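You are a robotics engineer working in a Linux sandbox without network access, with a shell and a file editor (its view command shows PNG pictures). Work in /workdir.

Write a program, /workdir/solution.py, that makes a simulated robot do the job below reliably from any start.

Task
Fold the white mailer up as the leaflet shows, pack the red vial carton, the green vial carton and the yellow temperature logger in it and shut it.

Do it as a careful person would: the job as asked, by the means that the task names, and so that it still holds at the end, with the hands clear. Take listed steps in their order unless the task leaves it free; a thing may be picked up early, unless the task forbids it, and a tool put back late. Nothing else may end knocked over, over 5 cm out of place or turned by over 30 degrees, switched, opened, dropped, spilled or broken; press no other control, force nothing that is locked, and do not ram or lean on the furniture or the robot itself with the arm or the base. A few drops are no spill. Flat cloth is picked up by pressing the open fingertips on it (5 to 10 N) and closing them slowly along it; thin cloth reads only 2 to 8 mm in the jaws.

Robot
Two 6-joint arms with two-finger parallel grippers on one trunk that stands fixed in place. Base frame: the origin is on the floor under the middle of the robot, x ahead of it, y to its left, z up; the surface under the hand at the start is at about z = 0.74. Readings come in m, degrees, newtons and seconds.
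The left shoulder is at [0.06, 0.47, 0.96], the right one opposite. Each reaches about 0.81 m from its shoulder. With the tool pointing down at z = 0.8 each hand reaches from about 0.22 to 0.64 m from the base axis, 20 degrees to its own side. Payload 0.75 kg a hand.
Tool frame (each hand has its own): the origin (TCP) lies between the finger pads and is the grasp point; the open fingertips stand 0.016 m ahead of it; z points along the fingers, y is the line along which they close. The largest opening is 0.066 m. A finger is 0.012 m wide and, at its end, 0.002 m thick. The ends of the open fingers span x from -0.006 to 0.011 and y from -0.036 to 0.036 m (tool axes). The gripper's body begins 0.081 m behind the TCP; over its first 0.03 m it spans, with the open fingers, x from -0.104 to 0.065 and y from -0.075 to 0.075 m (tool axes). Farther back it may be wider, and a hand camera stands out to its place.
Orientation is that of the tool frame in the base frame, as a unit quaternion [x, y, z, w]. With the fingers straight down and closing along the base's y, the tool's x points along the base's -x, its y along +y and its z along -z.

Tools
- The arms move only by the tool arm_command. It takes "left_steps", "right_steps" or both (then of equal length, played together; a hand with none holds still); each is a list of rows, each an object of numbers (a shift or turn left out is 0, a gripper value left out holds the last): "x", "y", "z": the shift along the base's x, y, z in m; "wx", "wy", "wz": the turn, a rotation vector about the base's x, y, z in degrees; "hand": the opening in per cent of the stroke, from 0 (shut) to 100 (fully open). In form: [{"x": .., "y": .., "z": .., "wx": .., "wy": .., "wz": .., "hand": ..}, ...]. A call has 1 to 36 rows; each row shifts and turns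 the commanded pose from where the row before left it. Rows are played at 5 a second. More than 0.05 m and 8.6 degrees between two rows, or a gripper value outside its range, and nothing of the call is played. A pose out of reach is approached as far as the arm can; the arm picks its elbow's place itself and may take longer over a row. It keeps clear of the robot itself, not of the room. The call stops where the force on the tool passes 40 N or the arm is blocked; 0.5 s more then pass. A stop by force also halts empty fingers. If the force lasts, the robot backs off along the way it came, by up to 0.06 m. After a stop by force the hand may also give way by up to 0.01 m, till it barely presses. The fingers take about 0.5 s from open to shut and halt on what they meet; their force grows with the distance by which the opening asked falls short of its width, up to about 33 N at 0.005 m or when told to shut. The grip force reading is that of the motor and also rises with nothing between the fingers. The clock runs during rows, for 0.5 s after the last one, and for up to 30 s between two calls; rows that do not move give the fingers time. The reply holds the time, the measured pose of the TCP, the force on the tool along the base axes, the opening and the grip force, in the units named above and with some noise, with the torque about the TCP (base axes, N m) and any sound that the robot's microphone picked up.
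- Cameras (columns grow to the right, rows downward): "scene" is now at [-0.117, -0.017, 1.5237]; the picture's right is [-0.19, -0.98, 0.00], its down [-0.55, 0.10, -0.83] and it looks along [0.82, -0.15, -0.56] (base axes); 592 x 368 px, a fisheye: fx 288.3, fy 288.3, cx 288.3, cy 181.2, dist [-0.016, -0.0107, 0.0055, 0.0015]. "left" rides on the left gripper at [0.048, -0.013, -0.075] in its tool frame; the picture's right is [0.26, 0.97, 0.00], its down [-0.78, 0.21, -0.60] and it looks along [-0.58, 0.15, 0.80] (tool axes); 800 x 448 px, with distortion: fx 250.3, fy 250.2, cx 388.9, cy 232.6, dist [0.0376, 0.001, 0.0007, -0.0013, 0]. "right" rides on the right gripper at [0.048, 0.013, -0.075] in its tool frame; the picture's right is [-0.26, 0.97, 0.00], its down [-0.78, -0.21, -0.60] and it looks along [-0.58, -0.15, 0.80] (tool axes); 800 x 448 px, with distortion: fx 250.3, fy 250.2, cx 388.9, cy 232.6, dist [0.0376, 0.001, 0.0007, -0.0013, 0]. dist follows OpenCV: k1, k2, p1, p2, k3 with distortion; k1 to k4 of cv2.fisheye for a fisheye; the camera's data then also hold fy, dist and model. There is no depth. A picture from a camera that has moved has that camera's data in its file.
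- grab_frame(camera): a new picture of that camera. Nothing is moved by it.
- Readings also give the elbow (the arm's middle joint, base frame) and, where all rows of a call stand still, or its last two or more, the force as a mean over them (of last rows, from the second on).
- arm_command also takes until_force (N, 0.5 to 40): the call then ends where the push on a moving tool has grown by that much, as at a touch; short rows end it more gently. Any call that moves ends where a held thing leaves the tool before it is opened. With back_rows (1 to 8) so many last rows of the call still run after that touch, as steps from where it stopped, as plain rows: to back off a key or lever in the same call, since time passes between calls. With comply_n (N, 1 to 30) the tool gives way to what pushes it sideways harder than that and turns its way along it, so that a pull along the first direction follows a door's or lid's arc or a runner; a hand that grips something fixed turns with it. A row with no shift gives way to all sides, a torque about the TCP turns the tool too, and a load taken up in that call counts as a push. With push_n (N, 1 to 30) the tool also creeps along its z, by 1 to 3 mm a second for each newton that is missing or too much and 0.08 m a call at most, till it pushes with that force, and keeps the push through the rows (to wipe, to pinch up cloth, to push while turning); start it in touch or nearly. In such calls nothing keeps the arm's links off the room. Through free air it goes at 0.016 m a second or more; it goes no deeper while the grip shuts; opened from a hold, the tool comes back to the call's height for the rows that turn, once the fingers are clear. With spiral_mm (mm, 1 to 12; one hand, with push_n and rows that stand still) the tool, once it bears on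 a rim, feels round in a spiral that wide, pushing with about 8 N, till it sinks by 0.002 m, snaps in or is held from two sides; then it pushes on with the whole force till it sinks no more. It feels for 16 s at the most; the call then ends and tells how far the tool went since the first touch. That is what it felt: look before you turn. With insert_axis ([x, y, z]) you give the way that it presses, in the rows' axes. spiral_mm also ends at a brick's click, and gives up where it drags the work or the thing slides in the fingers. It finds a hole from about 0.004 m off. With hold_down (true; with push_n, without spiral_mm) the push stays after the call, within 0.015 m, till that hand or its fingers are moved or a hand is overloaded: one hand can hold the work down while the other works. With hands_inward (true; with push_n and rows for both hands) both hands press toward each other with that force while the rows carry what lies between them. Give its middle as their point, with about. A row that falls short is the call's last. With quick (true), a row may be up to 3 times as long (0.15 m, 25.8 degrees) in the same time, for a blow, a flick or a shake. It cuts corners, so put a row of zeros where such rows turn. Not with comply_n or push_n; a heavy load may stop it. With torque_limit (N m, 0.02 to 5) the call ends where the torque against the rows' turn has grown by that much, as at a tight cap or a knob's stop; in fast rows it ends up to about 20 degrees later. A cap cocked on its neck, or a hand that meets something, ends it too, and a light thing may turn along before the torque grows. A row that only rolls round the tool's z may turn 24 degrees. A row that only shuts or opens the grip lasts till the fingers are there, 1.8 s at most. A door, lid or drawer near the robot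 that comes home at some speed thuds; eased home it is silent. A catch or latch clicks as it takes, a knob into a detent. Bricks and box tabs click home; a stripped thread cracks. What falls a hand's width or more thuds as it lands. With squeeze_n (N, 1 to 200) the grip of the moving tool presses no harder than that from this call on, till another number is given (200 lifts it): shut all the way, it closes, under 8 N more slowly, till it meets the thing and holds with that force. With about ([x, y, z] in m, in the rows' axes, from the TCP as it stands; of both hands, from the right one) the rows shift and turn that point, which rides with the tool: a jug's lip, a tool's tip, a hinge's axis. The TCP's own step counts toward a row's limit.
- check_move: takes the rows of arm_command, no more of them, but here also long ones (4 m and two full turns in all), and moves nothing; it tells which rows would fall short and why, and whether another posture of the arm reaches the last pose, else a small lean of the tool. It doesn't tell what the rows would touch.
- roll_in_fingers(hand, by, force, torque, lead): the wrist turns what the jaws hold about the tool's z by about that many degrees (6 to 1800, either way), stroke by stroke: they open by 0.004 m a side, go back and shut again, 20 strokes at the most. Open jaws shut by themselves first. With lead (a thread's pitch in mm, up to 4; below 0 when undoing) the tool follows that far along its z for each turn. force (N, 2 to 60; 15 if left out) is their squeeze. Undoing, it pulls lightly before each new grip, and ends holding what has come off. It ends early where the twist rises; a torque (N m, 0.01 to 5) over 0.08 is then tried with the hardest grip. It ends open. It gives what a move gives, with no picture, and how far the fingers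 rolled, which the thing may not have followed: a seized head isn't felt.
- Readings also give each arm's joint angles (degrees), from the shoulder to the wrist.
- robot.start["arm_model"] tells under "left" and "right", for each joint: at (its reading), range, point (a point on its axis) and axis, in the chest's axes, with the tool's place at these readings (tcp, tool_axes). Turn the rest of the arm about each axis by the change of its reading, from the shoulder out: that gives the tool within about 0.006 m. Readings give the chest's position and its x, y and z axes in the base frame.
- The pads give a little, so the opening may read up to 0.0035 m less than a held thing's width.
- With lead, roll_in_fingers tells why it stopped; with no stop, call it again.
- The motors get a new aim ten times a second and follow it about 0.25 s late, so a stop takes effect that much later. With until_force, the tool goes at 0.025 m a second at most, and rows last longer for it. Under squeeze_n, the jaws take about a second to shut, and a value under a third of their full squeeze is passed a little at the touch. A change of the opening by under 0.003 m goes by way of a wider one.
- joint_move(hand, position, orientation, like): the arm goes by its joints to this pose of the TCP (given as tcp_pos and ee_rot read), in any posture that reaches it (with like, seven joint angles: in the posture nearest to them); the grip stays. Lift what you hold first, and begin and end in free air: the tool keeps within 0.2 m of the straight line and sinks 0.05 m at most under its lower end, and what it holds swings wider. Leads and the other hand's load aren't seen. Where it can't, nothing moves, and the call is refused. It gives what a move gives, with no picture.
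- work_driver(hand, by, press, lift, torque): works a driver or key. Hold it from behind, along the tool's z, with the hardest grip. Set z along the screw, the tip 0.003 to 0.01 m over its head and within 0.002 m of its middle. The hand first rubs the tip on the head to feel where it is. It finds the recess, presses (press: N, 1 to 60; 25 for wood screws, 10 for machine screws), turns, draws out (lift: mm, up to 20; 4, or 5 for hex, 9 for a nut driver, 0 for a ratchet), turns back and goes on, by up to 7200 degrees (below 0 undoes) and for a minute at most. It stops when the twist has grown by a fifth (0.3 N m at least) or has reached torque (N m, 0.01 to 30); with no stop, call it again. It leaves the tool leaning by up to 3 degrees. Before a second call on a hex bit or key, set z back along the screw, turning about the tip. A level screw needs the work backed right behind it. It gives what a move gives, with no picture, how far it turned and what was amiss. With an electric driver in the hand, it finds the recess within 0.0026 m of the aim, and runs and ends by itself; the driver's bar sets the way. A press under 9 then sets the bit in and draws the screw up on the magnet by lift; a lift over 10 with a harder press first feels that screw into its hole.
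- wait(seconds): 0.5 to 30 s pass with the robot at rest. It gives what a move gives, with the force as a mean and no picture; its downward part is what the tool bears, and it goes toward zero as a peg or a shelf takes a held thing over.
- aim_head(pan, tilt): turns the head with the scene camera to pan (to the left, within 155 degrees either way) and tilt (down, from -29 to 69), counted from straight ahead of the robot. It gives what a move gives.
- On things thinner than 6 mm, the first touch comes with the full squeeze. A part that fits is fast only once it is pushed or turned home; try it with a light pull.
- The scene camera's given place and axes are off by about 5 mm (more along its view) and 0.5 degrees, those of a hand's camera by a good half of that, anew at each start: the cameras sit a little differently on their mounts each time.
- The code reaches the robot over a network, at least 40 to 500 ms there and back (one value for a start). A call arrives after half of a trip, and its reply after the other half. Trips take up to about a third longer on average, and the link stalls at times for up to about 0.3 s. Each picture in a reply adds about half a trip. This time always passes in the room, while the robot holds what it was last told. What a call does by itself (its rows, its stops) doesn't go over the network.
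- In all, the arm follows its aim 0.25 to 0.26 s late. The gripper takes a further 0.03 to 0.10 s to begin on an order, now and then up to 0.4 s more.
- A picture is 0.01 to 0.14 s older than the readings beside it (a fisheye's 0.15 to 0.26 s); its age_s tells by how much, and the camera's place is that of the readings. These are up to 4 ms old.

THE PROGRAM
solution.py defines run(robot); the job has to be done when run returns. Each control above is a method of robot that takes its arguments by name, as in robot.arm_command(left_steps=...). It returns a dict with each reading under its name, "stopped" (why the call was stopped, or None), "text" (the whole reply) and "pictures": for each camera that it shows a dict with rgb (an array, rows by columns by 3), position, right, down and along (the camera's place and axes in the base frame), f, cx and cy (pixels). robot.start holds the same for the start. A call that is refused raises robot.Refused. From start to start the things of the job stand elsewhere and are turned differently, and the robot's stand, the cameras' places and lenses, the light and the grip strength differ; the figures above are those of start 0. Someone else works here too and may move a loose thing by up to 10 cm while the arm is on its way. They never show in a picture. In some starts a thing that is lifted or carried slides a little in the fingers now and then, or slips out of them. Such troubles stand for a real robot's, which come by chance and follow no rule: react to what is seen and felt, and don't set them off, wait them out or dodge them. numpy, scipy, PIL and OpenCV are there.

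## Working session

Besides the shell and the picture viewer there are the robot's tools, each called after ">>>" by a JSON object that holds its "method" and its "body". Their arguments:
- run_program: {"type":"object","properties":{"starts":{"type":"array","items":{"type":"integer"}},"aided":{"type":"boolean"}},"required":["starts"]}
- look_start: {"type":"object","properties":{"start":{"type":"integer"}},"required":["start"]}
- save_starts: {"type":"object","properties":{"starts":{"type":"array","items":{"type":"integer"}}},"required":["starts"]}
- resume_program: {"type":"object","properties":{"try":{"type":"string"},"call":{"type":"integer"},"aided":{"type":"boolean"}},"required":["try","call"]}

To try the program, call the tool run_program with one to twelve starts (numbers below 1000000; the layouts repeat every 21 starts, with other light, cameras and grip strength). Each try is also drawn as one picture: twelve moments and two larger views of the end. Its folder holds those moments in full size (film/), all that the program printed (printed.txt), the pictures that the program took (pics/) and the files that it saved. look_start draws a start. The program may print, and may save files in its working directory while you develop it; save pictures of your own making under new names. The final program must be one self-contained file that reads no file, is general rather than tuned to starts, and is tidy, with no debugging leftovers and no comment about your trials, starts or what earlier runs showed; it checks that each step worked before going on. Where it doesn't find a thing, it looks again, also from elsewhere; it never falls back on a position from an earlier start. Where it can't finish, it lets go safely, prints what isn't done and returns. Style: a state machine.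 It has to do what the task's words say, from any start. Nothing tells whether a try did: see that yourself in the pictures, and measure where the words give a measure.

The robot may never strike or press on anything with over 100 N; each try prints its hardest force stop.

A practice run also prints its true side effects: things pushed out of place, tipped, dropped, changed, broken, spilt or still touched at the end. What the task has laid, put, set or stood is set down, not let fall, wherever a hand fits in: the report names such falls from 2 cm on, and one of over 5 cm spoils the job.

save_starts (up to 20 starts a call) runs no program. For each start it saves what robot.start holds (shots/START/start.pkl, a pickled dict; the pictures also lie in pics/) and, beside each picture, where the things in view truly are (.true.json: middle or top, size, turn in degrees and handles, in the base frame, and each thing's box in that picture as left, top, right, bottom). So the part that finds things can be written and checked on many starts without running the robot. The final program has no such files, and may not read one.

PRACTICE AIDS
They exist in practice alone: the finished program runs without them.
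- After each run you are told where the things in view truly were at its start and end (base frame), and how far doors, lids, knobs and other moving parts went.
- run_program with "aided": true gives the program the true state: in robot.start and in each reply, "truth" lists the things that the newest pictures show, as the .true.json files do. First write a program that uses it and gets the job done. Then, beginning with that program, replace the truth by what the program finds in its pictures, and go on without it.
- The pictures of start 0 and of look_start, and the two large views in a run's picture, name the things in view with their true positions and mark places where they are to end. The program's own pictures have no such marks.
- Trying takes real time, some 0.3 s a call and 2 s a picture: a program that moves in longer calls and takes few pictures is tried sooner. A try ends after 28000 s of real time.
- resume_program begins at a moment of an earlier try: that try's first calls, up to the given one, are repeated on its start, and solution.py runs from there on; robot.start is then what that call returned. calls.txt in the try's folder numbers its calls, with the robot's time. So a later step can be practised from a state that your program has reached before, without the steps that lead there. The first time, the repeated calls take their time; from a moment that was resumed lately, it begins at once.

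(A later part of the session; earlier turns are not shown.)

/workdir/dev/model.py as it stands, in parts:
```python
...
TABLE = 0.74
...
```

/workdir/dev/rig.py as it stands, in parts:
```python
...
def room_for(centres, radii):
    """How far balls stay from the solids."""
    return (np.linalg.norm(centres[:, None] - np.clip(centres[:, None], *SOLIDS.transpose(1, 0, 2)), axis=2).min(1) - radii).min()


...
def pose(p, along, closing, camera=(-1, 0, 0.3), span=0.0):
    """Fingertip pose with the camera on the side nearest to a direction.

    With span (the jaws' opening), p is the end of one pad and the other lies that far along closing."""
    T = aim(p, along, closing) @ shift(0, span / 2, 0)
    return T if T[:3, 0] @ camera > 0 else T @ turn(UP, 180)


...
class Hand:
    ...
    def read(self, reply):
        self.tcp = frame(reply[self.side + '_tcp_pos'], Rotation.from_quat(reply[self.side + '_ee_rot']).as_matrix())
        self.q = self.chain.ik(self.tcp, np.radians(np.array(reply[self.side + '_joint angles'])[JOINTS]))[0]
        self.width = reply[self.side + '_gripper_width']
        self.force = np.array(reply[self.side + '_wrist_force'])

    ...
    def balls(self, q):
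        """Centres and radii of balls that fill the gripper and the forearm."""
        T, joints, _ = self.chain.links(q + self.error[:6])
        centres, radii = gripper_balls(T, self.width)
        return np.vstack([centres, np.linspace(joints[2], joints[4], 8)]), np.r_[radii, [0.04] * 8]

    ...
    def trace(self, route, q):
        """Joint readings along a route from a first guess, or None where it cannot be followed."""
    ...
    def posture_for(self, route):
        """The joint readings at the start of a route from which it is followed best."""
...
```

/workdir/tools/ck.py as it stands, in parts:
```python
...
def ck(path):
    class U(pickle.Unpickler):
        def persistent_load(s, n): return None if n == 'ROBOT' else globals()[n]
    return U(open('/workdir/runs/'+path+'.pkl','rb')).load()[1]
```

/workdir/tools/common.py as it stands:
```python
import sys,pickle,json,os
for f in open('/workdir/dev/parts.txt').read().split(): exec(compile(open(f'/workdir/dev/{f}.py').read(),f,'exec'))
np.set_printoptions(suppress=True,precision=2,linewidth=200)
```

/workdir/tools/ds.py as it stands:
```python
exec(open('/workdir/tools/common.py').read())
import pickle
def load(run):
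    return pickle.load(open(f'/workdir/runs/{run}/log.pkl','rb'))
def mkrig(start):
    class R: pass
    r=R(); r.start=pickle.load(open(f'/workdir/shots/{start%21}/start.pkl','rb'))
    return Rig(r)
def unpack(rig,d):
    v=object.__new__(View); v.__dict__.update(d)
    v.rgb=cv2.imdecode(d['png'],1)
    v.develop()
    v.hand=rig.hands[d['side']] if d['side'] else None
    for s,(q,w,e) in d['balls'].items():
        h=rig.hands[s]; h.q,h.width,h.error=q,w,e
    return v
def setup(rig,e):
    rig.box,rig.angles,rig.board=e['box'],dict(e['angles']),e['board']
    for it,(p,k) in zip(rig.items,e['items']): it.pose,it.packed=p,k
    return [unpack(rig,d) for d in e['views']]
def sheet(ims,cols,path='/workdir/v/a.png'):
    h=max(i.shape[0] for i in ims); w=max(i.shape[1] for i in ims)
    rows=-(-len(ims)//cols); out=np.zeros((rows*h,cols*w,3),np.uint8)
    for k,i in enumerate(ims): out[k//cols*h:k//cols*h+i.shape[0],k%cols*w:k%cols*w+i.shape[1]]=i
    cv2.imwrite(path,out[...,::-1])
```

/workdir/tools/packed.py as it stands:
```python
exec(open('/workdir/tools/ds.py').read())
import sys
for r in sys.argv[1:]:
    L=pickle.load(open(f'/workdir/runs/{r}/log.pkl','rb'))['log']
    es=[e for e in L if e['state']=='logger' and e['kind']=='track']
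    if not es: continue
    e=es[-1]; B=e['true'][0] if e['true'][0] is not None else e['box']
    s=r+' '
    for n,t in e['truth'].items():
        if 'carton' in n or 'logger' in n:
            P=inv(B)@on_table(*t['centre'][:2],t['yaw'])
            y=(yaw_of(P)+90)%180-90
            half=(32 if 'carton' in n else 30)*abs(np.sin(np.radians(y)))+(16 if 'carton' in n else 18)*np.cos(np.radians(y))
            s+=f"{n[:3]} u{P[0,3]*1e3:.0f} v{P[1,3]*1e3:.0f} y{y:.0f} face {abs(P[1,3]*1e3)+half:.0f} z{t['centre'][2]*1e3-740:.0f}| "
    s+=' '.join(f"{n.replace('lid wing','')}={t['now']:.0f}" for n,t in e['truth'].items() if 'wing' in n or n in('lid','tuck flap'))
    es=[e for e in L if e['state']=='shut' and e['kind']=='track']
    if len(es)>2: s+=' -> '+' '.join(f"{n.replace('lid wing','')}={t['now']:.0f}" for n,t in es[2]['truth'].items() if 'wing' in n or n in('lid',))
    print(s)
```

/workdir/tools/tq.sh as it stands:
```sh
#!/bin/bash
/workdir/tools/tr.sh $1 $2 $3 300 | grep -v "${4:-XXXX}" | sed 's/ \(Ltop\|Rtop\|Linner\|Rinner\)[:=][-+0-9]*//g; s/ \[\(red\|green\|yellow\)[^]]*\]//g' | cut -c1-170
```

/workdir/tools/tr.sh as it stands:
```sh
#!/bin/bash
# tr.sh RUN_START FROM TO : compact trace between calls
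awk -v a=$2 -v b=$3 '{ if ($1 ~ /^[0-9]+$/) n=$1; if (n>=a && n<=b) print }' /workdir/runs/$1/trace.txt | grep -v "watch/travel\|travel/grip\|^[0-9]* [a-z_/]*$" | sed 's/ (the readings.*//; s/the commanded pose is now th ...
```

```bash
cd /workdir && python3 tools/packed.py 097_start33 097_start36 097_start37 097_start41 097_start42 097_start43 097_start44 097_start45 097_start46 097_start47 097_start48 097_start52; cat tools/ck.py; ls runs/097_start37 runs/097_start48
```

```text
097_start33 red u-1 v-67 y3 face 85 z19| gre u-2 v49 y-6 face 68 z19| yel u8 v-6 y1 face 25 z12| right =89 lid=-40 tuck flap=60 left =90 -> right =89 lid=25 left =90
097_start36 red u-8 v-55 y2 face 72 z19| gre u-8 v63 y-4 face 81 z19| yel u9 v-1 y1 face 20 z12| left =90 lid=-47 tuck flap=57 right =90 -> left =90 lid=63 right =90
097_start41 red u-6 v-54 y6 face 73 z19| gre u-7 v60 y-6 face 79 z19| yel u5 v0 y1 face 18 z12| left =90 lid=-48 tuck flap=58 right =90 -> left =90 lid=89 right =90
097_start42 red u-4 v-56 y5 face 75 z19| gre u-7 v56 y-3 face 74 z19| yel u4 v-2 y0 face 20 z12| right =90 lid=-46 left =91 tuck flap=58 -> right =90 lid=92 left =91
097_start43 red u-2 v-57 y4 face 75 z19| gre u-5 v52 y-6 face 71 z19| yel u6 v-3 y0 face 22 z12| right =90 lid=-46 left =90 tuck flap=54 -> right =90 lid=92 left =90
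097_start44 red u-6 v-58 y4 face 76 z19| gre u-6 v53 y-7 face 73 z19| yel u7 v-3 y0 face 21 z12| right =92 lid=-44 tuck flap=53 left =90 -> right =92 lid=92 left =90
097_start45 red u-6 v-52 y-0 face 68 z19| gre u-5 v60 y-5 face 79 z19| yel u5 v2 y1 face 21 z12| left =90 lid=-27 tuck flap=55 right =90 -> left =90 lid=92 right =90
097_start46 red u-10 v-58 y4 face 76 z19| gre u-10 v52 y-5 face 71 z19| yel u6 v-5 y-0 face 23 z12| right =90 lid=-47 tuck flap=55 left =90 -> right =90 lid=92 left =90
097_start47 red u-10 v-56 y-1 face 73 z19| gre u-8 v54 y-4 face 72 z19| yel u3 v-2 y2 face 21 z12| right =89 lid=-46 left =90 tuck flap=56 -> right =89 lid=91 left =90
097_start48 red u-4 v-52 y-1 face 68 z19| gre u-3 v48 y-3 face 66 z19| yel u-153 v-424 y-75 face 457 z9| right =90 lid=-48 tuck flap=58 left =90
097_start52 red u-6 v-56 y0 face 72 z19| gre u-9 v55 y-5 face 74 z19| yel u7 v-2 y0 face 20 z12| right =90 lid=-50 left =91 tuck flap=55 -> right =90 lid=91 left =91
exec(open('/workdir/tools/ds.py').read())
def ck(path):
    class U(pickle.Unpickler):
        def persistent_load(s, n): return None if n == 'ROBOT' else globals()[n]
    return U(open('/workdir/runs/'+path+'.pkl','rb')).load()[1]
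runs/097_start37:
calls.txt
ck_0.pkl
ck_180.pkl
ck_19.pkl
ck_233.pkl
ck_294.pkl
ck_328.pkl
ck_353.pkl
ck_382.pkl
ck_412.pkl
ck_441.pkl
film
film.png
log.pkl
pics
printed.txt
solution.py
trace.txt

runs/097_start48:
calls.txt
ck_0.pkl
ck_175.pkl
ck_19.pkl
ck_227.pkl
ck_287.pkl
ck_341.pkl
ck_381.pkl
ck_434.pkl
ck_496.pkl
ck_527.pkl
ck_562.pkl
ck_590.pkl
ck_630.pkl
ck_661.pkl
ck_695.pkl
ck_719.pkl
ck_741.pkl
ck_762.pkl
film
film.png
log.pkl
pics
printed.txt
solution.py
trace.txt
```

```bash
cd /workdir && tools/tq.sh 097_start37 330 385 "watch\|back_off" | head -70
```

```text
330 leave_inside/grip R -2,-28,5 off -3,-1,-2 F 9,10,-3 w29.9 [white 374,-41,1,-93,0]
331 leave_inside/let_go L -17,289,208 off 0,0,-3 F 1,0,3 w65.6
332 leave_inside/let_go R 2,-54,121 off 1,-1,-4 F 2,3,-6 w30.1
  #23 q0.96 box 375,-42,-4 moved -1,-1,-0  ERR 1,-1,-0.2 
339 lower/travel L 226,254,291 off 243,-35,80 F -10,5,1 w39.7 R 20,-289,200 off 0,-1,0 F -0,2,-1 w65.9
340 lower/travel L 143,69,263 off -83,-185,-28 F -16,15,-6 w39.7
341 lower/travel L 2,51,86 off -141,-18,-177 F 3,-2,4 w39.7
342 stand_inside/lower L -2,37,15 off -2,-1,-5 F 2,-4,3 w39.7
343 lower/settle L -1,42,14 off -1,4,-6 F -0,-1,-5 w39.7
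345 take_hold/stand_inside L 1,40,7 off 1,2,-3 F -3,2,4 w50.5
346 stand_inside/bear_down L 0,41,3 off 0,3,-2 F -9,11,22 w50.7
  #24 q0.96 box 375,-42,-4 moved -0,-1,-0  ERR 1,-2,-0.5 
351 wrap/travel R 27,-413,44 off 6,-125,-155 F 2,-1,5 w0.0
352 wrap/travel R -100,-191,112 off -126,222,67 F 3,0,4 w0.0
<353> fold_ear/wrap right hand out of reach, approached as far as the arm can: row 4 (row 4: the arm would meet the robot's body; short by 0.006 m and 0.0 degrees)
353 fold_ear/wrap R -104,-163,59 off 1,-51,28 F -4,-3,6 w0.0
!! out of reach
== right ears @353 t474
  #25 q0.96 box 374,-41,-4 moved -1,2,0 front=91 back=89 lid=-46 tuck=6 Lfe=89 Lbe=88 Louter=2 Lwing=3 Rfe=-40 Rbe=-38 Router=1 Rwing=-1 ERR 1,-1,-0.4 
371 lower/travel L -9,155,164 off 9,-133,-35 F -9,8,-2 w39.7
372 lower/travel L -4,56,81 off 5,-99,-82 F -10,12,1 w39.7
373 stand_inside/lower L -2,37,16 off -2,-1,-4 F 2,-4,4 w39.7
374 lower/settle L 0,40,16 off 0,2,-4 F -5,6,-3 w39.7
375 stand_inside/grip L 1,39,18 off 1,1,-2 F -3,2,-3 w50.7
376 take_hold/stand_inside L 2,37,7 off 2,-1,-3 F 2,-3,3 w50.7
377 stand_inside/bear_down L 2,39,3 off 2,1,-2 F -4,4,21 w50.7
  #26 q0.96 box 374,-41,-4 moved -0,-1,-0  ERR 1,-2,-0.6 
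381 wrap/travel R -102,-190,113 off -120,99,-97 F 3,-1,3 w0.1
<382> fold_ear/wrap right hand out of reach, approached as far as the arm can: row 4 (row 4: the arm would meet the robot's body; short by 0.005 m and 0.0 degrees)
382 fold_ear/wrap R -101,-162,58 off 4,-50,27 F -3,-3,8 w0.1
!! out of reach
== right ears @382 t519
```

```bash
cd /workdir && cat tools/ds.py | head -30; cat > /tmp/a.py <<'E'
exec(open('/workdir/tools/ds.py').read())
import glob,re
for r in sorted(glob.glob('/workdir/runs/09[0-7]_start*')+glob.glob('/workdir/runs/08[0-9]_start*')):
    try: L=pickle.load(open(r+'/log.pkl','rb'))['log']
    except Exception as e: continue
    s=r[14:]
    for st in ('left ears','right ears'):
        es=[e for e in L if e['state']==st and e['kind']=='track']
        s+=' | '+' '.join('%.0f'%(e['box'][0,3]*1e3) for e in es[:7])
    p=open(r+'/printed.txt').read()
    print(s, re.findall(r'(?:left|right) ears: (.*)',p)[:2])
E
python3 /tmp/a.py
```

```text
exec(open('/workdir/tools/common.py').read())
import pickle
def load(run):
    return pickle.load(open(f'/workdir/runs/{run}/log.pkl','rb'))
def mkrig(start):
    class R: pass
    r=R(); r.start=pickle.load(open(f'/workdir/shots/{start%21}/start.pkl','rb'))
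    return Rig(r)
def unpack(rig,d):
    v=object.__new__(View); v.__dict__.update(d)
    v.rgb=cv2.imdecode(d['png'],1)
    v.develop()
    v.hand=rig.hands[d['side']] if d['side'] else None
    for s,(q,w,e) in d['balls'].items():
        h=rig.hands[s]; h.q,h.width,h.error=q,w,e
    return v
def setup(rig,e):
    rig.box,rig.angles,rig.board=e['box'],dict(e['angles']),e['board']
    for it,(p,k) in zip(rig.items,e['items']): it.pose,it.packed=p,k
    return [unpack(rig,d) for d in e['views']]
def sheet(ims,cols,path='/workdir/v/a.png'):
    h=max(i.shape[0] for i in ims); w=max(i.shape[1] for i in ims)
    rows=-(-len(ims)//cols); out=np.zeros((rows*h,cols*w,3),np.uint8)
    for k,i in enumerate(ims): out[k//cols*h:k//cols*h+i.shape[0],k%cols*w:k%cols*w+i.shape[1]]=i
    cv2.imwrite(path,out[...,::-1])
082_start0 | 379 370 384 380 373 |  ['the left back ear panel stands at 8 degrees']
082_start1 | 388 388 384 384 | 381 385 385 384 []
083_start0 | 379 377 378 | 377 377 377 378 []
083_start2 | 372 388 386 385 385 | 383 383 384 385 []
083_start3 |  |  []
083_start4 |  |  []
083_start5 | 371 388 387 385 386 | 384 383 382 385 []
083_start8 |  |  []
084_start0 | 372 388 387 386 386 | 385 385 385 385 []
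084_start1 | 370 388 387 385 386 | 384 384 384 385 []
084_start10 | 374 388 387 385 385 | 383 384 383 386 []
084_start11 | 372 388 386 384 385 | 383 382 388 390 []
084_start2 | 372 388 386 384 383 | 381 381 381 382 []
084_start3 | 370 388 385 383 384 | 383 383 382 384 []
084_start4 | 371 388 387 385 384 | 383 383 382 384 []
084_start5 | 369 388 388 386 386 | 385 384 383 386 []
084_start6 | 372 388 387 385 385 | 383 383 383 385 []
084_start7 | 372 388 386 385 385 | 383 383 383 384 []
084_start8 | 373 388 388 387 387 | 386 386 385 387 []
084_start9 | 365 388 388 386 387 | 385 383 386 387 []
085_start7 |  |  []
086_start11 |  |  []
087_start7 |  |  []
088_start7 |  |  []
089_start12 | 367 388 386 384 385 | 384 383 382 384 []
089_start13 | 365 388 385 384 385 | 383 383 382 383 []
089_start14 | 369 388 386 385 386 | 385 385 385 386 []
089_start15 | 373 388 387 386 384 | 381 381 381 383 []
089_start16 | 373 388 387 385 386 | 385 384 383 385 []
089_start17 | 371 388 386 384 384 | 383 382 382 384 []
089_start18 | 371 388 387 386 386 | 384 384 384 386 []
089_start19 | 371 388 386 385 384 | 382 382 381 383 []
089_start20 | 370 388 386 385 386 | 385 384 384 385 []
089_start26 | 371 388 386 385 385 | 383 383 382 383 []
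089_start30 | 368 388 385 384 385 | 384 383 384 385 []
089_start31 | 375 388 386 385 386 | 384 384 383 386 []
095_start20 |  |  []
096_start20 |  |  []
097_start33 | 373 388 388 387 389 | 388 387 386 388 []
097_start36 | 375 388 387 386 386 | 384 383 383 385 []
097_start37 | 377 376 377 | 376 375 375 374 374 379 378 ['out of reach', 'out of reach']
097_start41 | 369 388 387 386 385 | 383 381 381 381 []
097_start42 | 371 388 386 385 385 | 383 383 383 384 []
097_start43 | 370 388 386 384 385 | 384 386 386 387 []
097_start44 | 374 388 388 387 388 | 386 386 386 388 []
097_start45 | 378 376 377 | 376 375 375 376 []
097_start46 | 380 379 378 | 375 374 374 376 []
097_start47 | 371 388 386 385 384 | 382 382 382 383 []
097_start48 | 373 388 386 386 387 | 385 386 385 386 []
097_start52 | 372 388 386 385 385 | 384 384 383 385 []
```

```bash
cd /workdir && tools/tq.sh 097_start48 661 770 "watch" | head -110
```

```text
666 make_room/travel L -5,266,200 off -1,1,1 F 8,-1,-5 w65.9 R -75,-93,131 off -77,196,-80 F -6,-10,-0 w0.0
667 make_room/travel R 2,-6,83 off 77,87,-47 F -6,-12,2 w0.0
668 part_cartons/make_room R 4,-1,52 off -1,-1,-3 F -1,-1,4 w0.0
669 make_room/settle R 4,0,50 off -1,-0,-5 F 6,14,-2 w0.0
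670 make_room/descend R 3,0,35 off -2,-0,-3 F 1,2,4 w0.0
671 descend/settle R 4,-2,35 off -1,-2,-3 F -3,-2,-4 w0.0
672 descend/settle R 6,2,40 off 0,1,2 F -2,-4,-3 w0.0
673 make_room/descend L -5,266,200 off -2,1,1 F 5,-0,-5 w65.9 R 5,-0,23 off 0,-1,-3 F 1,3,3 w0.0
674 make_room/descend R 6,-0,18 off 1,-1,-3 F 1,2,4 w0.0
675 make_room/descend R 6,-1,13 off 1,-1,-3 F 2,3,4 w0.0
676 part_cartons/make_room R 3,-1,14 off -2,-2,-6 F -1,-2,-4 w44.3 [white 358,-15,1,-90,0]
677 make_room/grip R 3,-1,15 off -2,-2,-5 F -1,-2,-6 w24.7
678 part_cartons/make_room R -4,-1,95 off -2,-2,-9 F -0,-0,-6 w24.7
  #56 q0.90 box 365,-16,-1 moved -0,-1,0  ERR 7,-1,-0.7 Rwing:+10
  # across red v -49.11404914146908
  # across green 51.11653680442978
686 pick_up/travel R -110,-398,72 off -111,-111,-129 F 2,-1,5 w55.7
  #57 item yello sure=True moved 3 ERR -2,4,-2
688 pick_up/descend L -4,267,202 off -2,1,3 F 4,-1,-2 w65.9 R -121,-410,30 off 2,0,1 F 2,2,5 w55.7
689 descend/settle L -5,267,202 off -2,1,3 F 3,-0,-2 w65.9 R -125,-412,28 off -2,-2,-1 F -2,-3,3 w55.7
690 descend/settle R -123,-409,30 off 1,1,1 F 4,4,-6 w55.7
691 pick_up/descend L -4,267,202 off -2,1,3 F 2,-0,-3 w65.9 R -125,-413,18 off 2,1,0 F 2,3,4 w55.7
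692 pick_up/descend R -126,-415,13 off 2,0,-0 F 3,2,4 w55.7
693 pick_up/descend R -127,-415,11 off 4,1,2 F 4,4,16 w54.7
694 pick_up/descend R -127,-414,15 off 1,1,1 F -2,-2,-8 w55.8
695 pick_up/grip R -124,-412,18 off 5,3,4 F -2,-2,0 w0.0
!! the yellow temperature logger is not held properly
== logger @695 t986
696 back_off/resume R -124,-412,18 off 5,3,4 F -2,-2,-1 w0.0
697 back_off/resume R -124,-412,18 off 0,0,-0 F -1,-1,-2 w0.0
699 recover/back_off L -4,267,202 off 0,0,0 F 1,-1,-1 w65.9 R -101,-391,85 off 1,1,1 F 0,-2,-7 w14.2
700 recover/back_off R -101,-391,115 off 0,2,1 F -1,-1,-8 w14.2
  #58 q0.89 box 365,-16,-1 moved 0,-0,-0 lid=-48 tuck=52 Louter=87 Lwing=88 Router=90 Rwing=92 ERR 7,-1,-0.7 tuck:-6
  #59 q0.89 box 365,-16,-1 moved 0,-0,0  ERR 7,-1,-0.7
  # across red v -50.33586285541994
  # across green 51.276632241883796
  # across red v -50.33586285541994
  # across green 51.276632241883796
710 pick_up/travel R -107,-396,72 off -108,-106,-135 F 3,1,4 w55.5
  #60 item yello sure=True moved 11 ERR -2,4,-0
712 pick_up/descend R -132,-410,29 off 2,2,1 F 2,0,4 w55.5
713 descend/settle R -135,-413,28 off -1,-1,-1 F -1,-0,4 w55.5
714 descend/settle R -133,-411,30 off 1,1,2 F -1,-1,-8 w55.5
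715 pick_up/descend R -135,-414,18 off 2,1,-0 F 3,2,5 w55.5
716 pick_up/descend R -137,-416,14 off 3,1,0 F 4,2,4 w55.5
717 pick_up/descend R -137,-416,11 off 4,2,2 F 3,3,17 w55.1
718 pick_up/descend R -138,-416,15 off 1,1,1 F -2,-3,-8 w55.8
719 pick_up/grip R -135,-413,18 off 4,3,4 F -2,-3,-1 w0.1
!! the yellow temperature logger is not held properly
== logger @719 t1016
720 back_off/resume L -5,268,202 off -1,0,-1 F -1,-0,-1 w65.9
721 back_off/resume L -5,268,202 off -0,0,-1 F -0,1,-2 w65.9
722 back_off/grip L -5,268,202 off -0,0,-0 F -1,-1,-3 w65.9
723 recover/back_off R -114,-391,86 off 0,1,1 F -0,-1,-8 w14.0
724 recover/back_off R -114,-391,116 off -0,2,1 F -0,-1,-8 w14.0
  #61 q0.88 box 365,-16,-1 moved 0,0,-0 lid=-49 tuck=52 Louter=88 Lwing=88 Router=90 Rwing=92 ERR 7,-1,-0.7 tuck:-6
  #62 q0.89 box 365,-16,-1 moved -0,0,0  ERR 7,-1,-0.7
  # across red v -49.16213672848135
  # across green 51.03771708223512
  # across red v -49.16213672848135
  # across green 51.03771708223512
734 pick_up/travel R -118,-397,72 off -117,-107,-134 F 2,1,5 w56.0
  #63 item yello sure=True moved 11 ERR -2,3,1
736 pick_up/descend L -4,268,203 off 0,0,0 F 0,-0,-1 w65.9 R -141,-412,27 off 2,1,-0 F 3,1,5 w56.0
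737 descend/settle R -144,-413,27 off -1,0,-1 F 2,1,3 w56.0
738 descend/settle R -143,-414,28 off 0,-1,0 F 3,3,-7 w56.0
739 pick_up/descend R -145,-417,17 off 2,1,-1 F 2,2,5 w56.0
740 pick_up/descend R -146,-418,15 off 4,2,2 F 3,4,6 w55.7
<741> pick_up/descend right hand out of reach, approached as far as the arm can: row 1 (row 1: the arm would meet the robot's body; short by 0.004 m and 0.0 degrees)
!! out of reach
== logger @741 t1043
742 back_off/resume L -4,268,202 off -0,0,-1 F -2,-0,-1 w65.9
743 back_off/resume R -146,-418,15 off 0,0,-0 F -3,-1,2 w55.1
744 back_off/grip L -4,268,203 off 0,0,-0 F -0,-0,-1 w65.9 R -148,-418,17 off -2,-1,2 F -5,-0,8 w61.5
745 recover/back_off R -118,-392,78 off 0,0,1 F -1,-1,-8 w66.3
746 recover/back_off R -118,-391,106 off 0,1,-0 F 0,-1,-8 w66.3
  #64 q0.90 box 365,-16,-1 moved 0,0,0 lid=-49 tuck=52 Louter=88 Lwing=88 Router=90 Rwing=91 ERR 7,-1,-0.7 tuck:-6
  #65 q0.89 box 364,-16,-1 moved -0,-0,-0  ERR 6,-1,-0.7
  # across red v -49.199155177371004
  # across green 51.146082727507384
  # across red v -49.199155177371004
  # across green 51.146082727507384
755 pick_up/travel R -123,-395,68 off -124,-106,-132 F 2,1,3 w55.9
  #66 item yello sure=True moved 0 ERR -2,3,-2
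757 pick_up/descend R -140,-413,28 off 2,0,0 F 2,3,5 w55.9
758 descend/settle R -142,-414,26 off 1,-0,-1 F 3,3,3 w55.9
759 descend/settle R -143,-414,29 off -1,-0,1 F 5,3,-7 w55.9
760 pick_up/descend R -145,-417,17 off 2,1,-0 F 3,2,4 w55.9
761 pick_up/descend L -3,268,203 off 1,0,1 F -1,-0,-1 w65.9 R -146,-418,14 off 4,1,1 F 4,5,15 w54.7
762 pick_up/descend R -146,-417,18 off 1,1,1 F -2,-2,-9 w56.0
!! the fingers do not get round the yellow temperature logger
== logger @762 t1073
763 back_off/resume L -3,268,203 off 0,0,-0 F 1,-0,-1 w65.9 R -146,-416,19 off 2,1,1 F -2,-1,-8 w56.0
764 back_off/resume L -3,268,203 off 0,0,-0 F 1,-0,-1 w65.9
766 recover/back_off R -117,-391,81 off 0,1,0 F -1,-2,-7 w66.1
767 recover/back_off R -116,-390,111 off 1,2,0 F -1,-1,-7 w66.1
  #67 q0.89 box 365,-16,-1 moved 0,0,0 lid=-48 tuck=52 Louter=87 Lwing=89 Router=90 Rwing=91 ERR 7,-1,-0.7 tuck:-6
  #68 q0.89 box 365,-16,-1 moved -0,-0,-0  ERR 7,-1,-0.7
  # across red v -49.24271245651513
  # across green 50.98858705220814
  # across red v -49.24271245651513
  # across green 50.98858705220814
```

```bash
cd /workdir && cat > /tmp/a.py <<'E'
import json,glob,re
for n in range(21):
    d={}
    for f in glob.glob(f'/workdir/shots/{n}/pics/*.true.json'):
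        t=json.load(open(f))
        t=t if isinstance(t,list) else t.get('things',t)
        for x in t: d[x['name']]=x
    if n==0: print(list(d.values())[0])
    print(n,' | '.join(f"{k[:3]} {[round(c*1000) for c in v.get('middle',v.get('centre',v.get('top')))[:2]]} {v.get('turn',v.get('yaw'))}" for k,v in d.items() if 'carton' in k or 'logger' in k))
E
python3 /tmp/a.py; cat runs/097_start48/printed.txt | tail -30; grep -n "item yello" runs/084_start6/trace.txt
```

```text
{'name': 'white mailer', 'centre': [0.323, -0.028, 0.741], 'size': [0.186, 0.108, 0.003], 'yaw': -106.0, 'tilt': 0, 'foot_top_z': [0.74, 0.743], 'box': [145, -9, 360, 146]}
0 red [319, 277] -115.0 | gre [436, 258] -93.0 | yel [350, -436] -130.0
1 red [312, 287] -81.0 | gre [515, 235] -79.0 | yel [285, -377] -92.0
2 red [332, 299] -112.0 | gre [528, 233] -91.0 | yel [394, -390] -57.0
3 red [341, 275] -66.0 | gre [426, 287] -53.0 | yel [354, -345] -96.0
4 red [332, 261] -115.0 | gre [440, 279] -54.0 | yel [310, -356] -87.0
5 red [313, 259] -118.0 | gre [524, 234] -89.0 | yel [484, -469] -127.0
6 red [276, 232] -112.0 | gre [493, 250] -73.0 | yel [226, -434] -82.0
7 red [332, 228] -109.0 | gre [523, 230] -52.0 | yel [251, -326] -82.0
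8 red [407, 284] -74.0 | gre [471, 290] -72.0 | yel [463, -311] -69.0
9 red [370, 250] -116.0 | gre [484, 282] -93.0 | yel [452, -354] -72.0
10 red [304, 249] -121.0 | gre [417, 260] -78.0 | yel [429, -432] -84.0
11 red [209, 269] -80.0 | gre [331, 273] -120.0 | yel [456, -373] -79.0
12 red [317, 309] -113.0 | gre [390, 252] -59.0 | yel [396, -426] -123.0
13 red [243, 276] -67.0 | gre [414, 269] -79.0 | yel [452, -422] -62.0
14 red [315, 301] -111.0 | gre [424, 254] -67.0 | yel [279, -465] -76.0
15 red [399, 263] -54.0 | gre [567, 224] -52.0 | yel [337, -411] -123.0
16 red [245, 258] -95.0 | gre [493, 272] -64.0 | yel [253, -377] -103.0
17 red [297, 248] -98.0 | gre [380, 285] -124.0 | yel [306, -326] -63.0
18 red [236, 288] -62.0 | gre [353, 308] -100.0 | yel [265, -378] -57.0
19 red [356, 294] -100.0 | gre [424, 247] -62.0 | yel [423, -410] -58.0
20 red [240, 240] -61.0 | gre [397, 252] -93.0 | yel [439, -444] -76.0
logger: the yellow temperature logger is not held properly
@695 logger: the yellow temperature logger is not held properly
@719 logger: out of reach
@741 logger: the fingers do not get round the yellow temperature logger
@762 logger: the fingers do not get round the yellow temperature logger
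not done: logger, shut
END logger 787 Rwing=90 Rbe=90 lid=-48 back=90 Router=90 tuck=58 Rinner=92 Linner=92 Ltop=88 Lwing=90 Louter=90 Lbe=90 front=91 Lfe=90 Rfe=90 Rtop=87 cpu 69
530:  #50 item yello sure=True moved 7 ERR -4,6,-1
549:  #53 item yello sure=True moved 0 ERR -4,7,-2
568:  #56 item yello sure=True moved 0 ERR -4,6,-2
586:  #59 item yello sure=True moved 0 ERR -4,6,-2
604:  #62 item yello sure=True moved 0 ERR -4,6,-1
```

```bash
cd /workdir && tail -5 runs/084_start6/printed.txt; sed -n 528,548p runs/084_start6/trace.txt | cut -c1-150; sed -n '/^class Item/,$p' dev/track.py
```

```text
@609 logger: stopped in row 3 (right hand): the force on the tool passed its limit at 50 N
@627 logger: stopped in row 3 (right hand): the force on the tool passed its limit at 44 N
@645 logger: stopped in row 3 (right hand): the force on the tool passed its limit at 45 N
not done: logger, green carton, red carton, shut
END logger 668 Rwing=91 Rbe=89 lid=-42 Ltop=95 Louter=90 Linner=85 tuck=58 Lfe=89 back=87 Lbe=90 Router=90 Rinner=87 Lwing=91 front=86 Rfe=89 Rtop=93 cpu 46
584 travel/grip R -0,-290,202 off -1,-0,1 F 10,-1,-4 w56.1
585 pick_up/travel R -119,-400,68 off -120,-110,-132 F 2,1,6 w56.1
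  #50 item yello sure=True moved 7 ERR -4,6,-1
587 carry/pick_up R -126,-412,27 off 2,1,-1 F 2,2,5 w56.1
588 pick_up/settle R -129,-413,28 off -1,-0,1 F 6,3,-7 w56.1
589 carry/pick_up R -130,-417,11 off 6,3,6 F 4,7,35 w53.9
<590> pick_up/settle stopped in row 2 (right hand): the force on the tool passed its limit at 56 N (the readings are from after the stop); the command
590 pick_up/settle R -131,-417,12 off 5,3,7 F -1,2,11 w55.8
!! stopped in row 2 (right hand): the force on the tool passed its limit at 56 N
== logger @590 t866
591 back_off/resume L -2,261,210 off -1,0,-0 F -2,-0,-1 w65.6
592 back_off/resume R -131,-417,12 off 0,0,-0 F -2,-2,-2 w53.2
593 back_off/grip R -134,-417,14 off -3,-0,2 F -6,-1,11 w64.0
594 recover/back_off R -109,-396,77 off 1,1,-1 F -1,-0,-8 w66.1
595 recover/back_off R -110,-396,108 off -0,2,0 F -0,-1,-8 w66.1
596 watch/travel R -3,-290,206 off 107,107,97 F -5,0,1 w66.1
  #51 q0.80 box 370,-9,-0 moved -0,1,-0 lid=-46 tuck=50 Louter=89 Lwing=110 Router=88 Rwing=90 ERR 5,2,-0.4 Ltop:-15 Linner:+15 tuck:-8 Rinner:+13 Lwi
  #52 q0.80 box 370,-9,-0 moved -0,0,0  ERR 5,2,-0.4 Ltop:-15 Linner:+15 Lwing:+19 Rtop:-13
  # across yello None
603 travel/grip
604 pick_up/travel L -1,260,211 off 0,0,0 F -0,0,-1 w65.6 R -111,-401,68 off -109,-109,-137 F 2,-0,5 w56.0
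```

```bash
cd /workdir && grep -n "class Item" dev/*.py; sed -n '/^class Item/,$p' dev/view.py dev/model.py | head -50; sed -n '/^def notice/,$p' dev/track.py; cat tools/dry.py
```

```text
dev/model.py:119:class Item:
class Item:
    """A box-shaped thing; its frame lies on the table under its middle, with x along its length."""

    def __init__(self, name, size, place, hue, spread, vivid):
        self.name, self.size = name, mm(*size)
        self.place = place      # where it is laid across the floor of the mailer, mm to the left of the middle
        self.hue, self.spread, self.vivid = hue, spread, vivid
        self.pose = None
        self.packed = False

    def points(self, place=None):
        steps = [np.linspace(-0.5, 0.5, 5), np.linspace(-0.5, 0.5, 3), np.linspace(0, 1, 3)]
        return apply(self.pose if place is None else place, np.stack(np.meshgrid(*steps), -1).reshape(-1, 3) * self.size)
def notice(rig, item, view):
    """Whether a picture shows a thing; its pose is taken from there unless it lies about where it was."""
    patch = coloured(view, item)
    if patch and (item.pose is None or np.hypot(*(patch[1] - item.pose[:3, 3])[:2]) > 0.04):
        item.pose = fit_item(item, view, patch)[0]
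    return bool(patch)


def sight_item(rig, item, hand):
    """Takes a thing's pose from the hand that is over it, or roughly from the head. Tells whether it is sure."""
    fits = []
    for camera in (hand, None):
        view = rig.look(camera)
        patch = coloured(view, item)
        if patch:
            fits.append(fit_item(item, view, patch, TABLE + CARD * in_mailer(rig, patch[1])))
            if camera and fits[0][1] > 0.75:
                break
    if not fits:
        item.pose = None
        raise Trouble(f'the {item.name} is gone')
    place = max(fits, key=lambda fit: fit[1])[0]
    item.pose = place if place[:3, 0] @ item.pose[:3, 0] > 0 else place @ turn(UP, 180)
    return camera is hand


def in_mailer(rig, point):
    return bool((np.abs(apply(inv(rig.box), point)[:2]) < (0.06, 0.093)).all())


def place_across(rig, item, view):
    """How far to the left of the mailer's middle a thing lies in it (mm), seen from the head; or None."""
    patch = coloured(view, item, label=False)
    if patch:
        points = apply(inv(rig.box), view.on_plane(patch[0], TABLE + CARD + item.size[2]))
        low, high = np.percentile(points[:, 1], (3, 97))
        if in_mailer(rig, patch[1]) and high - low < item.size[1] + 0.012:
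            return 500 * (low + high)
    return None
exec(open('/workdir/tools/ds.py').read())
import collections, time
BEN=np.array([(0.28,0.44,0.5),(0.95,1.2,0.90)])
REC=collections.defaultdict(lambda:9.0); CUR=['']; COUNT=[0]
def where():
    f,names=sys._getframe(2),[]
    while f:
        if f.f_code.co_name not in ('play','move','stroke','follow','command','jump','go','work','run','<module>','rec','dry','settle','grip'): names.append(f.f_code.co_name)
        f=f.f_back
    return '/'.join(names[:2][::-1])
def rec(rig,h,q):
    c,r=h.balls(q); w=where()
    out={'bench':(np.linalg.norm(c-np.clip(c,*BEN),axis=1)-r).min(),'deck':(np.linalg.norm(c-np.clip(c,*DECK),axis=1)-r).min(),'wall':(c[:,1]+0.615-r).min()}
    pts=[i.points() for i in rig.items if i.pose is not None and not i.packed and not (getattr(rig,'target',None) is i)]
    if pts: out['item']=(cKDTree(np.vstack(pts)).query(c)[0]-r).min()
    for k,v in out.items():
        key=(k,CUR[0],w,h.side[0]); REC[key]=min(REC[key],v)
def setq(h,q): h.q=h.goal=q; h.tcp=h.command=h.chain.fk(q)
def jump(rig,h,q,halvings=3):
    COUNT[0]+=1
    for p in np.linspace(h.q,q,12): rec(rig,h,p)
    setq(h,q); h.lead=0*q; h.push=np.zeros(3)
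GOALS=collections.defaultdict(list); _row_to=Hand.row_to
def row_to(h,goal,lead): GOALS[h].append(goal); return _row_to(h,goal,lead)
Hand.row_to=row_to
def play(rig,rows,**o):
    COUNT[0]+=1
    for h in rows:
        for q in GOALS.pop(h,[]): rec(rig,h,q)
        setq(h,h.goal); h.width=max(h.opening,0.002)
    rig.heard='click'
Rig.jump,Rig.play=jump,play
Rig.look=lambda rig,h=None:None
def locate(rig,*h,loose=()): pass
def notice(rig,i,v): return True
def sight_item(rig,i,h): return True
def check_load(rig): pass
def place_across(rig,i,v): return 1000*apply(inv(rig.box),i.pose[:3,3])[1] if in_mailer(rig,i.pose[:3,3]) else None
_carry,_rub=carry,rub_side
def carry(rig,h,i,way,*a,**k):
    rig.target=i; _carry(rig,h,i,way,*a,**k); rig.target=None
    if not in_mailer(rig,i.pose[:3,3]): CARR.append(f'{i.name[0]}>{i.pose[0,3]:.2f},{i.pose[1,3]:.2f},{yaw_of(i.pose):.0f}')
_room=make_room
def make_room(rig,h,v):
    _room(rig,h,v)
    for c,w in zip(rig.items,(-54,54)): c.pose=rig.box@frame(mm(0,w,3))
def rub_side(rig,h): _rub(rig,h); rig.angles[h.side+' outer']=8
CARR=[]
def dry(s,jitter=0,seed=0):
    rig=mkrig(s); T={}
    R=np.random.default_rng(seed)
    for c in ('scene','left','right'):
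        t=json.load(open(f'/workdir/shots/{s%21}/pics/000_{c}.true.json')); t=t if isinstance(t,list) else t['things']
        T.update({x['name']:x for x in t})
    M=T['white mailer']; rig.box=on_table(*M['centre'][:2],M['yaw']+90); rig.board=0.64
    if abs(yaw_of(rig.box))>90: rig.box=rig.box@turn(UP,180)
    for i in rig.items: i.pose=on_table(*(T[i.name]['centre'][:2]+R.uniform(-1,1,2)*jitter),T[i.name]['yaw']+(jitter>0)*R.uniform(-90,90))
    for h in rig.hands.values():
        h.error=R.normal(0,1,len(ERROR_SIGMA))*ERROR_SIGMA*0.7
        setq(h,h.joints_for(aim(np.maximum(rig.box[:3,3],(0.3,-1,0))+(0,h.sign*0.22,0.14),(0,-h.sign*0.5,-1),(0,1,0)),h.q)[0])
    CARR.clear(); COUNT[0]=0
    for name,step,*a in states(rig)[1:]:
        CUR[0]=name
        try: step(rig,*a)
        except Trouble as t:
            import traceback; print(s,'TROUBLE',name,t,[(f.name,f.lineno) for f in traceback.extract_tb(t.__traceback__)][1:],[(i.pose[:2,3],round(yaw_of(i.pose))) for i in rig.items],[np.degrees(h.q).round() for h in rig.hands.values()]); break
    try:
        CUR[0]='again'; rig.angles.update(lid=30,tuck=66); shut(rig)
    except Trouble as t:
        import traceback; print(s,'TROUBLE again',t,[(f.name,f.lineno) for f in traceback.extract_tb(t.__traceback__)][1:])
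    return rig
if __name__=='__main__':
    starts=range(21) if sys.argv[1]=='all' else [int(x) for x in sys.argv[1].split(',')]
    jit=float(sys.argv[2]) if len(sys.argv)>2 else 0
    ALL={}
    for s in starts:
        REC.clear(); t=time.time(); dry(s,jit,s)
        print(s,f'{time.time()-t:.0f}s',COUNT[0],' '.join(CARR),flush=True)
        for k,v in REC.items():
            if v<ALL.get(k,(9,))[0]: ALL[k]=(v,s)
    for k,(v,s) in sorted(ALL.items()):
        if v<{'deck':-0.012,'bench':0.002}.get(k[0],0.008): print(k,f'{v*1e3:.0f} @{s}')
```

```bash
cd /workdir && cat > /tmp/a.py <<'E'
exec(open('/workdir/tools/ck.py').read())
rig=ck('097_start48/ck_661'); hand=rig.right
print(rig.items[2].pose[:2,3])
for y in (-0.3,-0.37,-0.434,-0.5):
  for near in (0.19,0.204,0.23):
    s=f'{y} {near}: '
    for lean in (0.6,0.8,1.0):
      for cam in (1,-1):
        at=lambda x,z: pose((x,y,TABLE+z),(-lean,0,-1),(1,0,0),camera=(0,cam,0))
        route=[at(near-0.018+lean*0.07,0.078),at(near-0.018,0.008),at(0.25,0.008),at(0.245,0.05)]
        try:
            q=hand.posture_for(route); P=hand.trace(route,q)
            room=min(room_for(*hand.balls(p)) for p in P)
            low=min((hand.balls(p)[0][10:,2]-hand.balls(p)[1][10:]).min() for p in P)-TABLE
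            s+=f' {lean}/{cam}: {room*1e3:.0f},{low*1e3:.0f},j5 {np.degrees(np.abs(P[:,4]).min()):.0f} |'
        except Trouble as t: s+=f' {lean}/{cam}: -- |'
    print(s)
E
python3 /tmp/a.py
```

```text
[ 0.23 -0.43]
-0.3 0.19:  0.6/1: -22,44,j5 49 | 0.6/-1: -22,44,j5 49 | 0.8/1: -16,29,j5 56 | 0.8/-1: -16,29,j5 56 | 1.0/1: -13,16,j5 62 | 1.0/-1: -13,16,j5 62 |
-0.3 0.204:  0.6/1: -12,44,j5 50 | 0.6/-1: -12,44,j5 51 | 0.8/1: -8,29,j5 58 | 0.8/-1: -8,29,j5 58 | 1.0/1: -3,16,j5 64 | 1.0/-1: -3,16,j5 64 |
-0.3 0.23:  0.6/1: 13,44,j5 53 | 0.6/-1: 13,44,j5 54 | 0.8/1: 17,29,j5 61 | 0.8/-1: 17,29,j5 61 | 1.0/1: 20,16,j5 67 | 1.0/-1: 20,16,j5 68 |
-0.37 0.19:  0.6/1: -22,44,j5 46 | 0.6/-1: -22,44,j5 46 | 0.8/1: -16,29,j5 53 | 0.8/-1: -16,29,j5 53 | 1.0/1: -13,16,j5 59 | 1.0/-1: -13,16,j5 59 |
-0.37 0.204:  0.6/1: -13,44,j5 47 | 0.6/-1: -13,44,j5 48 | 0.8/1: -8,29,j5 55 | 0.8/-1: -8,29,j5 55 | 1.0/1: -4,16,j5 61 | 1.0/-1: -4,16,j5 61 |
-0.37 0.23:  0.6/1: 13,44,j5 51 | 0.6/-1: 13,44,j5 51 | 0.8/1: 17,29,j5 59 | 0.8/-1: 17,29,j5 59 | 1.0/1: 19,16,j5 65 | 1.0/-1: 19,16,j5 65 |
-0.434 0.19:  0.6/1: -22,44,j5 44 | 0.6/-1: -22,44,j5 44 | 0.8/1: -16,29,j5 52 | 0.8/-1: -16,29,j5 52 | 1.0/1: -14,16,j5 58 | 1.0/-1: -14,16,j5 58 |
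-0.434 0.204:  0.6/1: -13,44,j5 46 | 0.6/-1: -13,44,j5 46 | 0.8/1: -8,29,j5 54 | 0.8/-1: -8,29,j5 54 | 1.0/1: -4,16,j5 60 | 1.0/-1: -4,16,j5 60 |
-0.434 0.23:  0.6/1: 13,44,j5 49 | 0.6/-1: 13,44,j5 50 | 0.8/1: 17,29,j5 57 | 0.8/-1: 17,29,j5 57 | 1.0/1: 19,16,j5 63 | 1.0/-1: 19,16,j5 64 |
-0.5 0.19:  0.6/1: -22,44,j5 44 | 0.6/-1: -22,44,j5 44 | 0.8/1: -16,29,j5 52 | 0.8/-1: -16,29,j5 51 | 1.0/1: -15,16,j5 58 | 1.0/-1: -14,16,j5 57 |
-0.5 0.204:  0.6/1: -15,44,j5 46 | 0.6/-1: -13,44,j5 46 | 0.8/1: -15,29,j5 54 | 0.8/-1: -8,29,j5 54 | 1.0/1: -15,16,j5 60 | 1.0/-1: -4,16,j5 60 |
-0.5 0.23:  0.6/1: -15,44,j5 49 | 0.6/-1: 13,44,j5 49 | 0.8/1: -15,29,j5 57 | 0.8/-1: 17,29,j5 57 | 1.0/1: -15,16,j5 63 | 1.0/-1: 19,16,j5 63 |
```

```bash
cd /workdir && sed -i 's/^print(rig.items.*/hand.width=0/; s/for near in .*/for near in (0.175,0.19,0.204):/; s/for y in .*/for y in (-0.33,-0.5):/' /tmp/a.py && python3 /tmp/a.py
```

```text
-0.33 0.175:  0.6/1: -30,44,j5 46 | 0.6/-1: -30,44,j5 46 | 0.8/1: -14,29,j5 53 | 0.8/-1: -14,29,j5 53 | 1.0/1: -5,16,j5 59 | 1.0/-1: -5,16,j5 59 |
-0.33 0.19:  0.6/1: -16,44,j5 47 | 0.6/-1: -16,44,j5 48 | 0.8/1: 1,29,j5 55 | 0.8/-1: 1,29,j5 55 | 1.0/1: 10,16,j5 61 | 1.0/-1: 10,16,j5 61 |
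-0.33 0.204:  0.6/1: -2,44,j5 49 | 0.6/-1: -2,44,j5 49 | 0.8/1: 15,29,j5 57 | 0.8/-1: 15,29,j5 57 | 1.0/1: 22,16,j5 63 | 1.0/-1: 22,16,j5 63 |
-0.5 0.175:  0.6/1: -30,44,j5 42 | 0.6/-1: -30,44,j5 42 | 0.8/1: -15,29,j5 49 | 0.8/-1: -15,29,j5 49 | 1.0/1: -15,16,j5 55 | 1.0/-1: -6,16,j5 55 |
-0.5 0.19:  0.6/1: -16,44,j5 44 | 0.6/-1: -16,44,j5 44 | 0.8/1: -15,29,j5 52 | 0.8/-1: 0,29,j5 51 | 1.0/1: -15,16,j5 58 | 1.0/-1: 9,16,j5 57 |
-0.5 0.204:  0.6/1: -15,44,j5 46 | 0.6/-1: -2,44,j5 46 | 0.8/1: -15,29,j5 54 | 0.8/-1: 14,29,j5 54 | 1.0/1: -15,16,j5 60 | 1.0/-1: 22,16,j5 60 |
```

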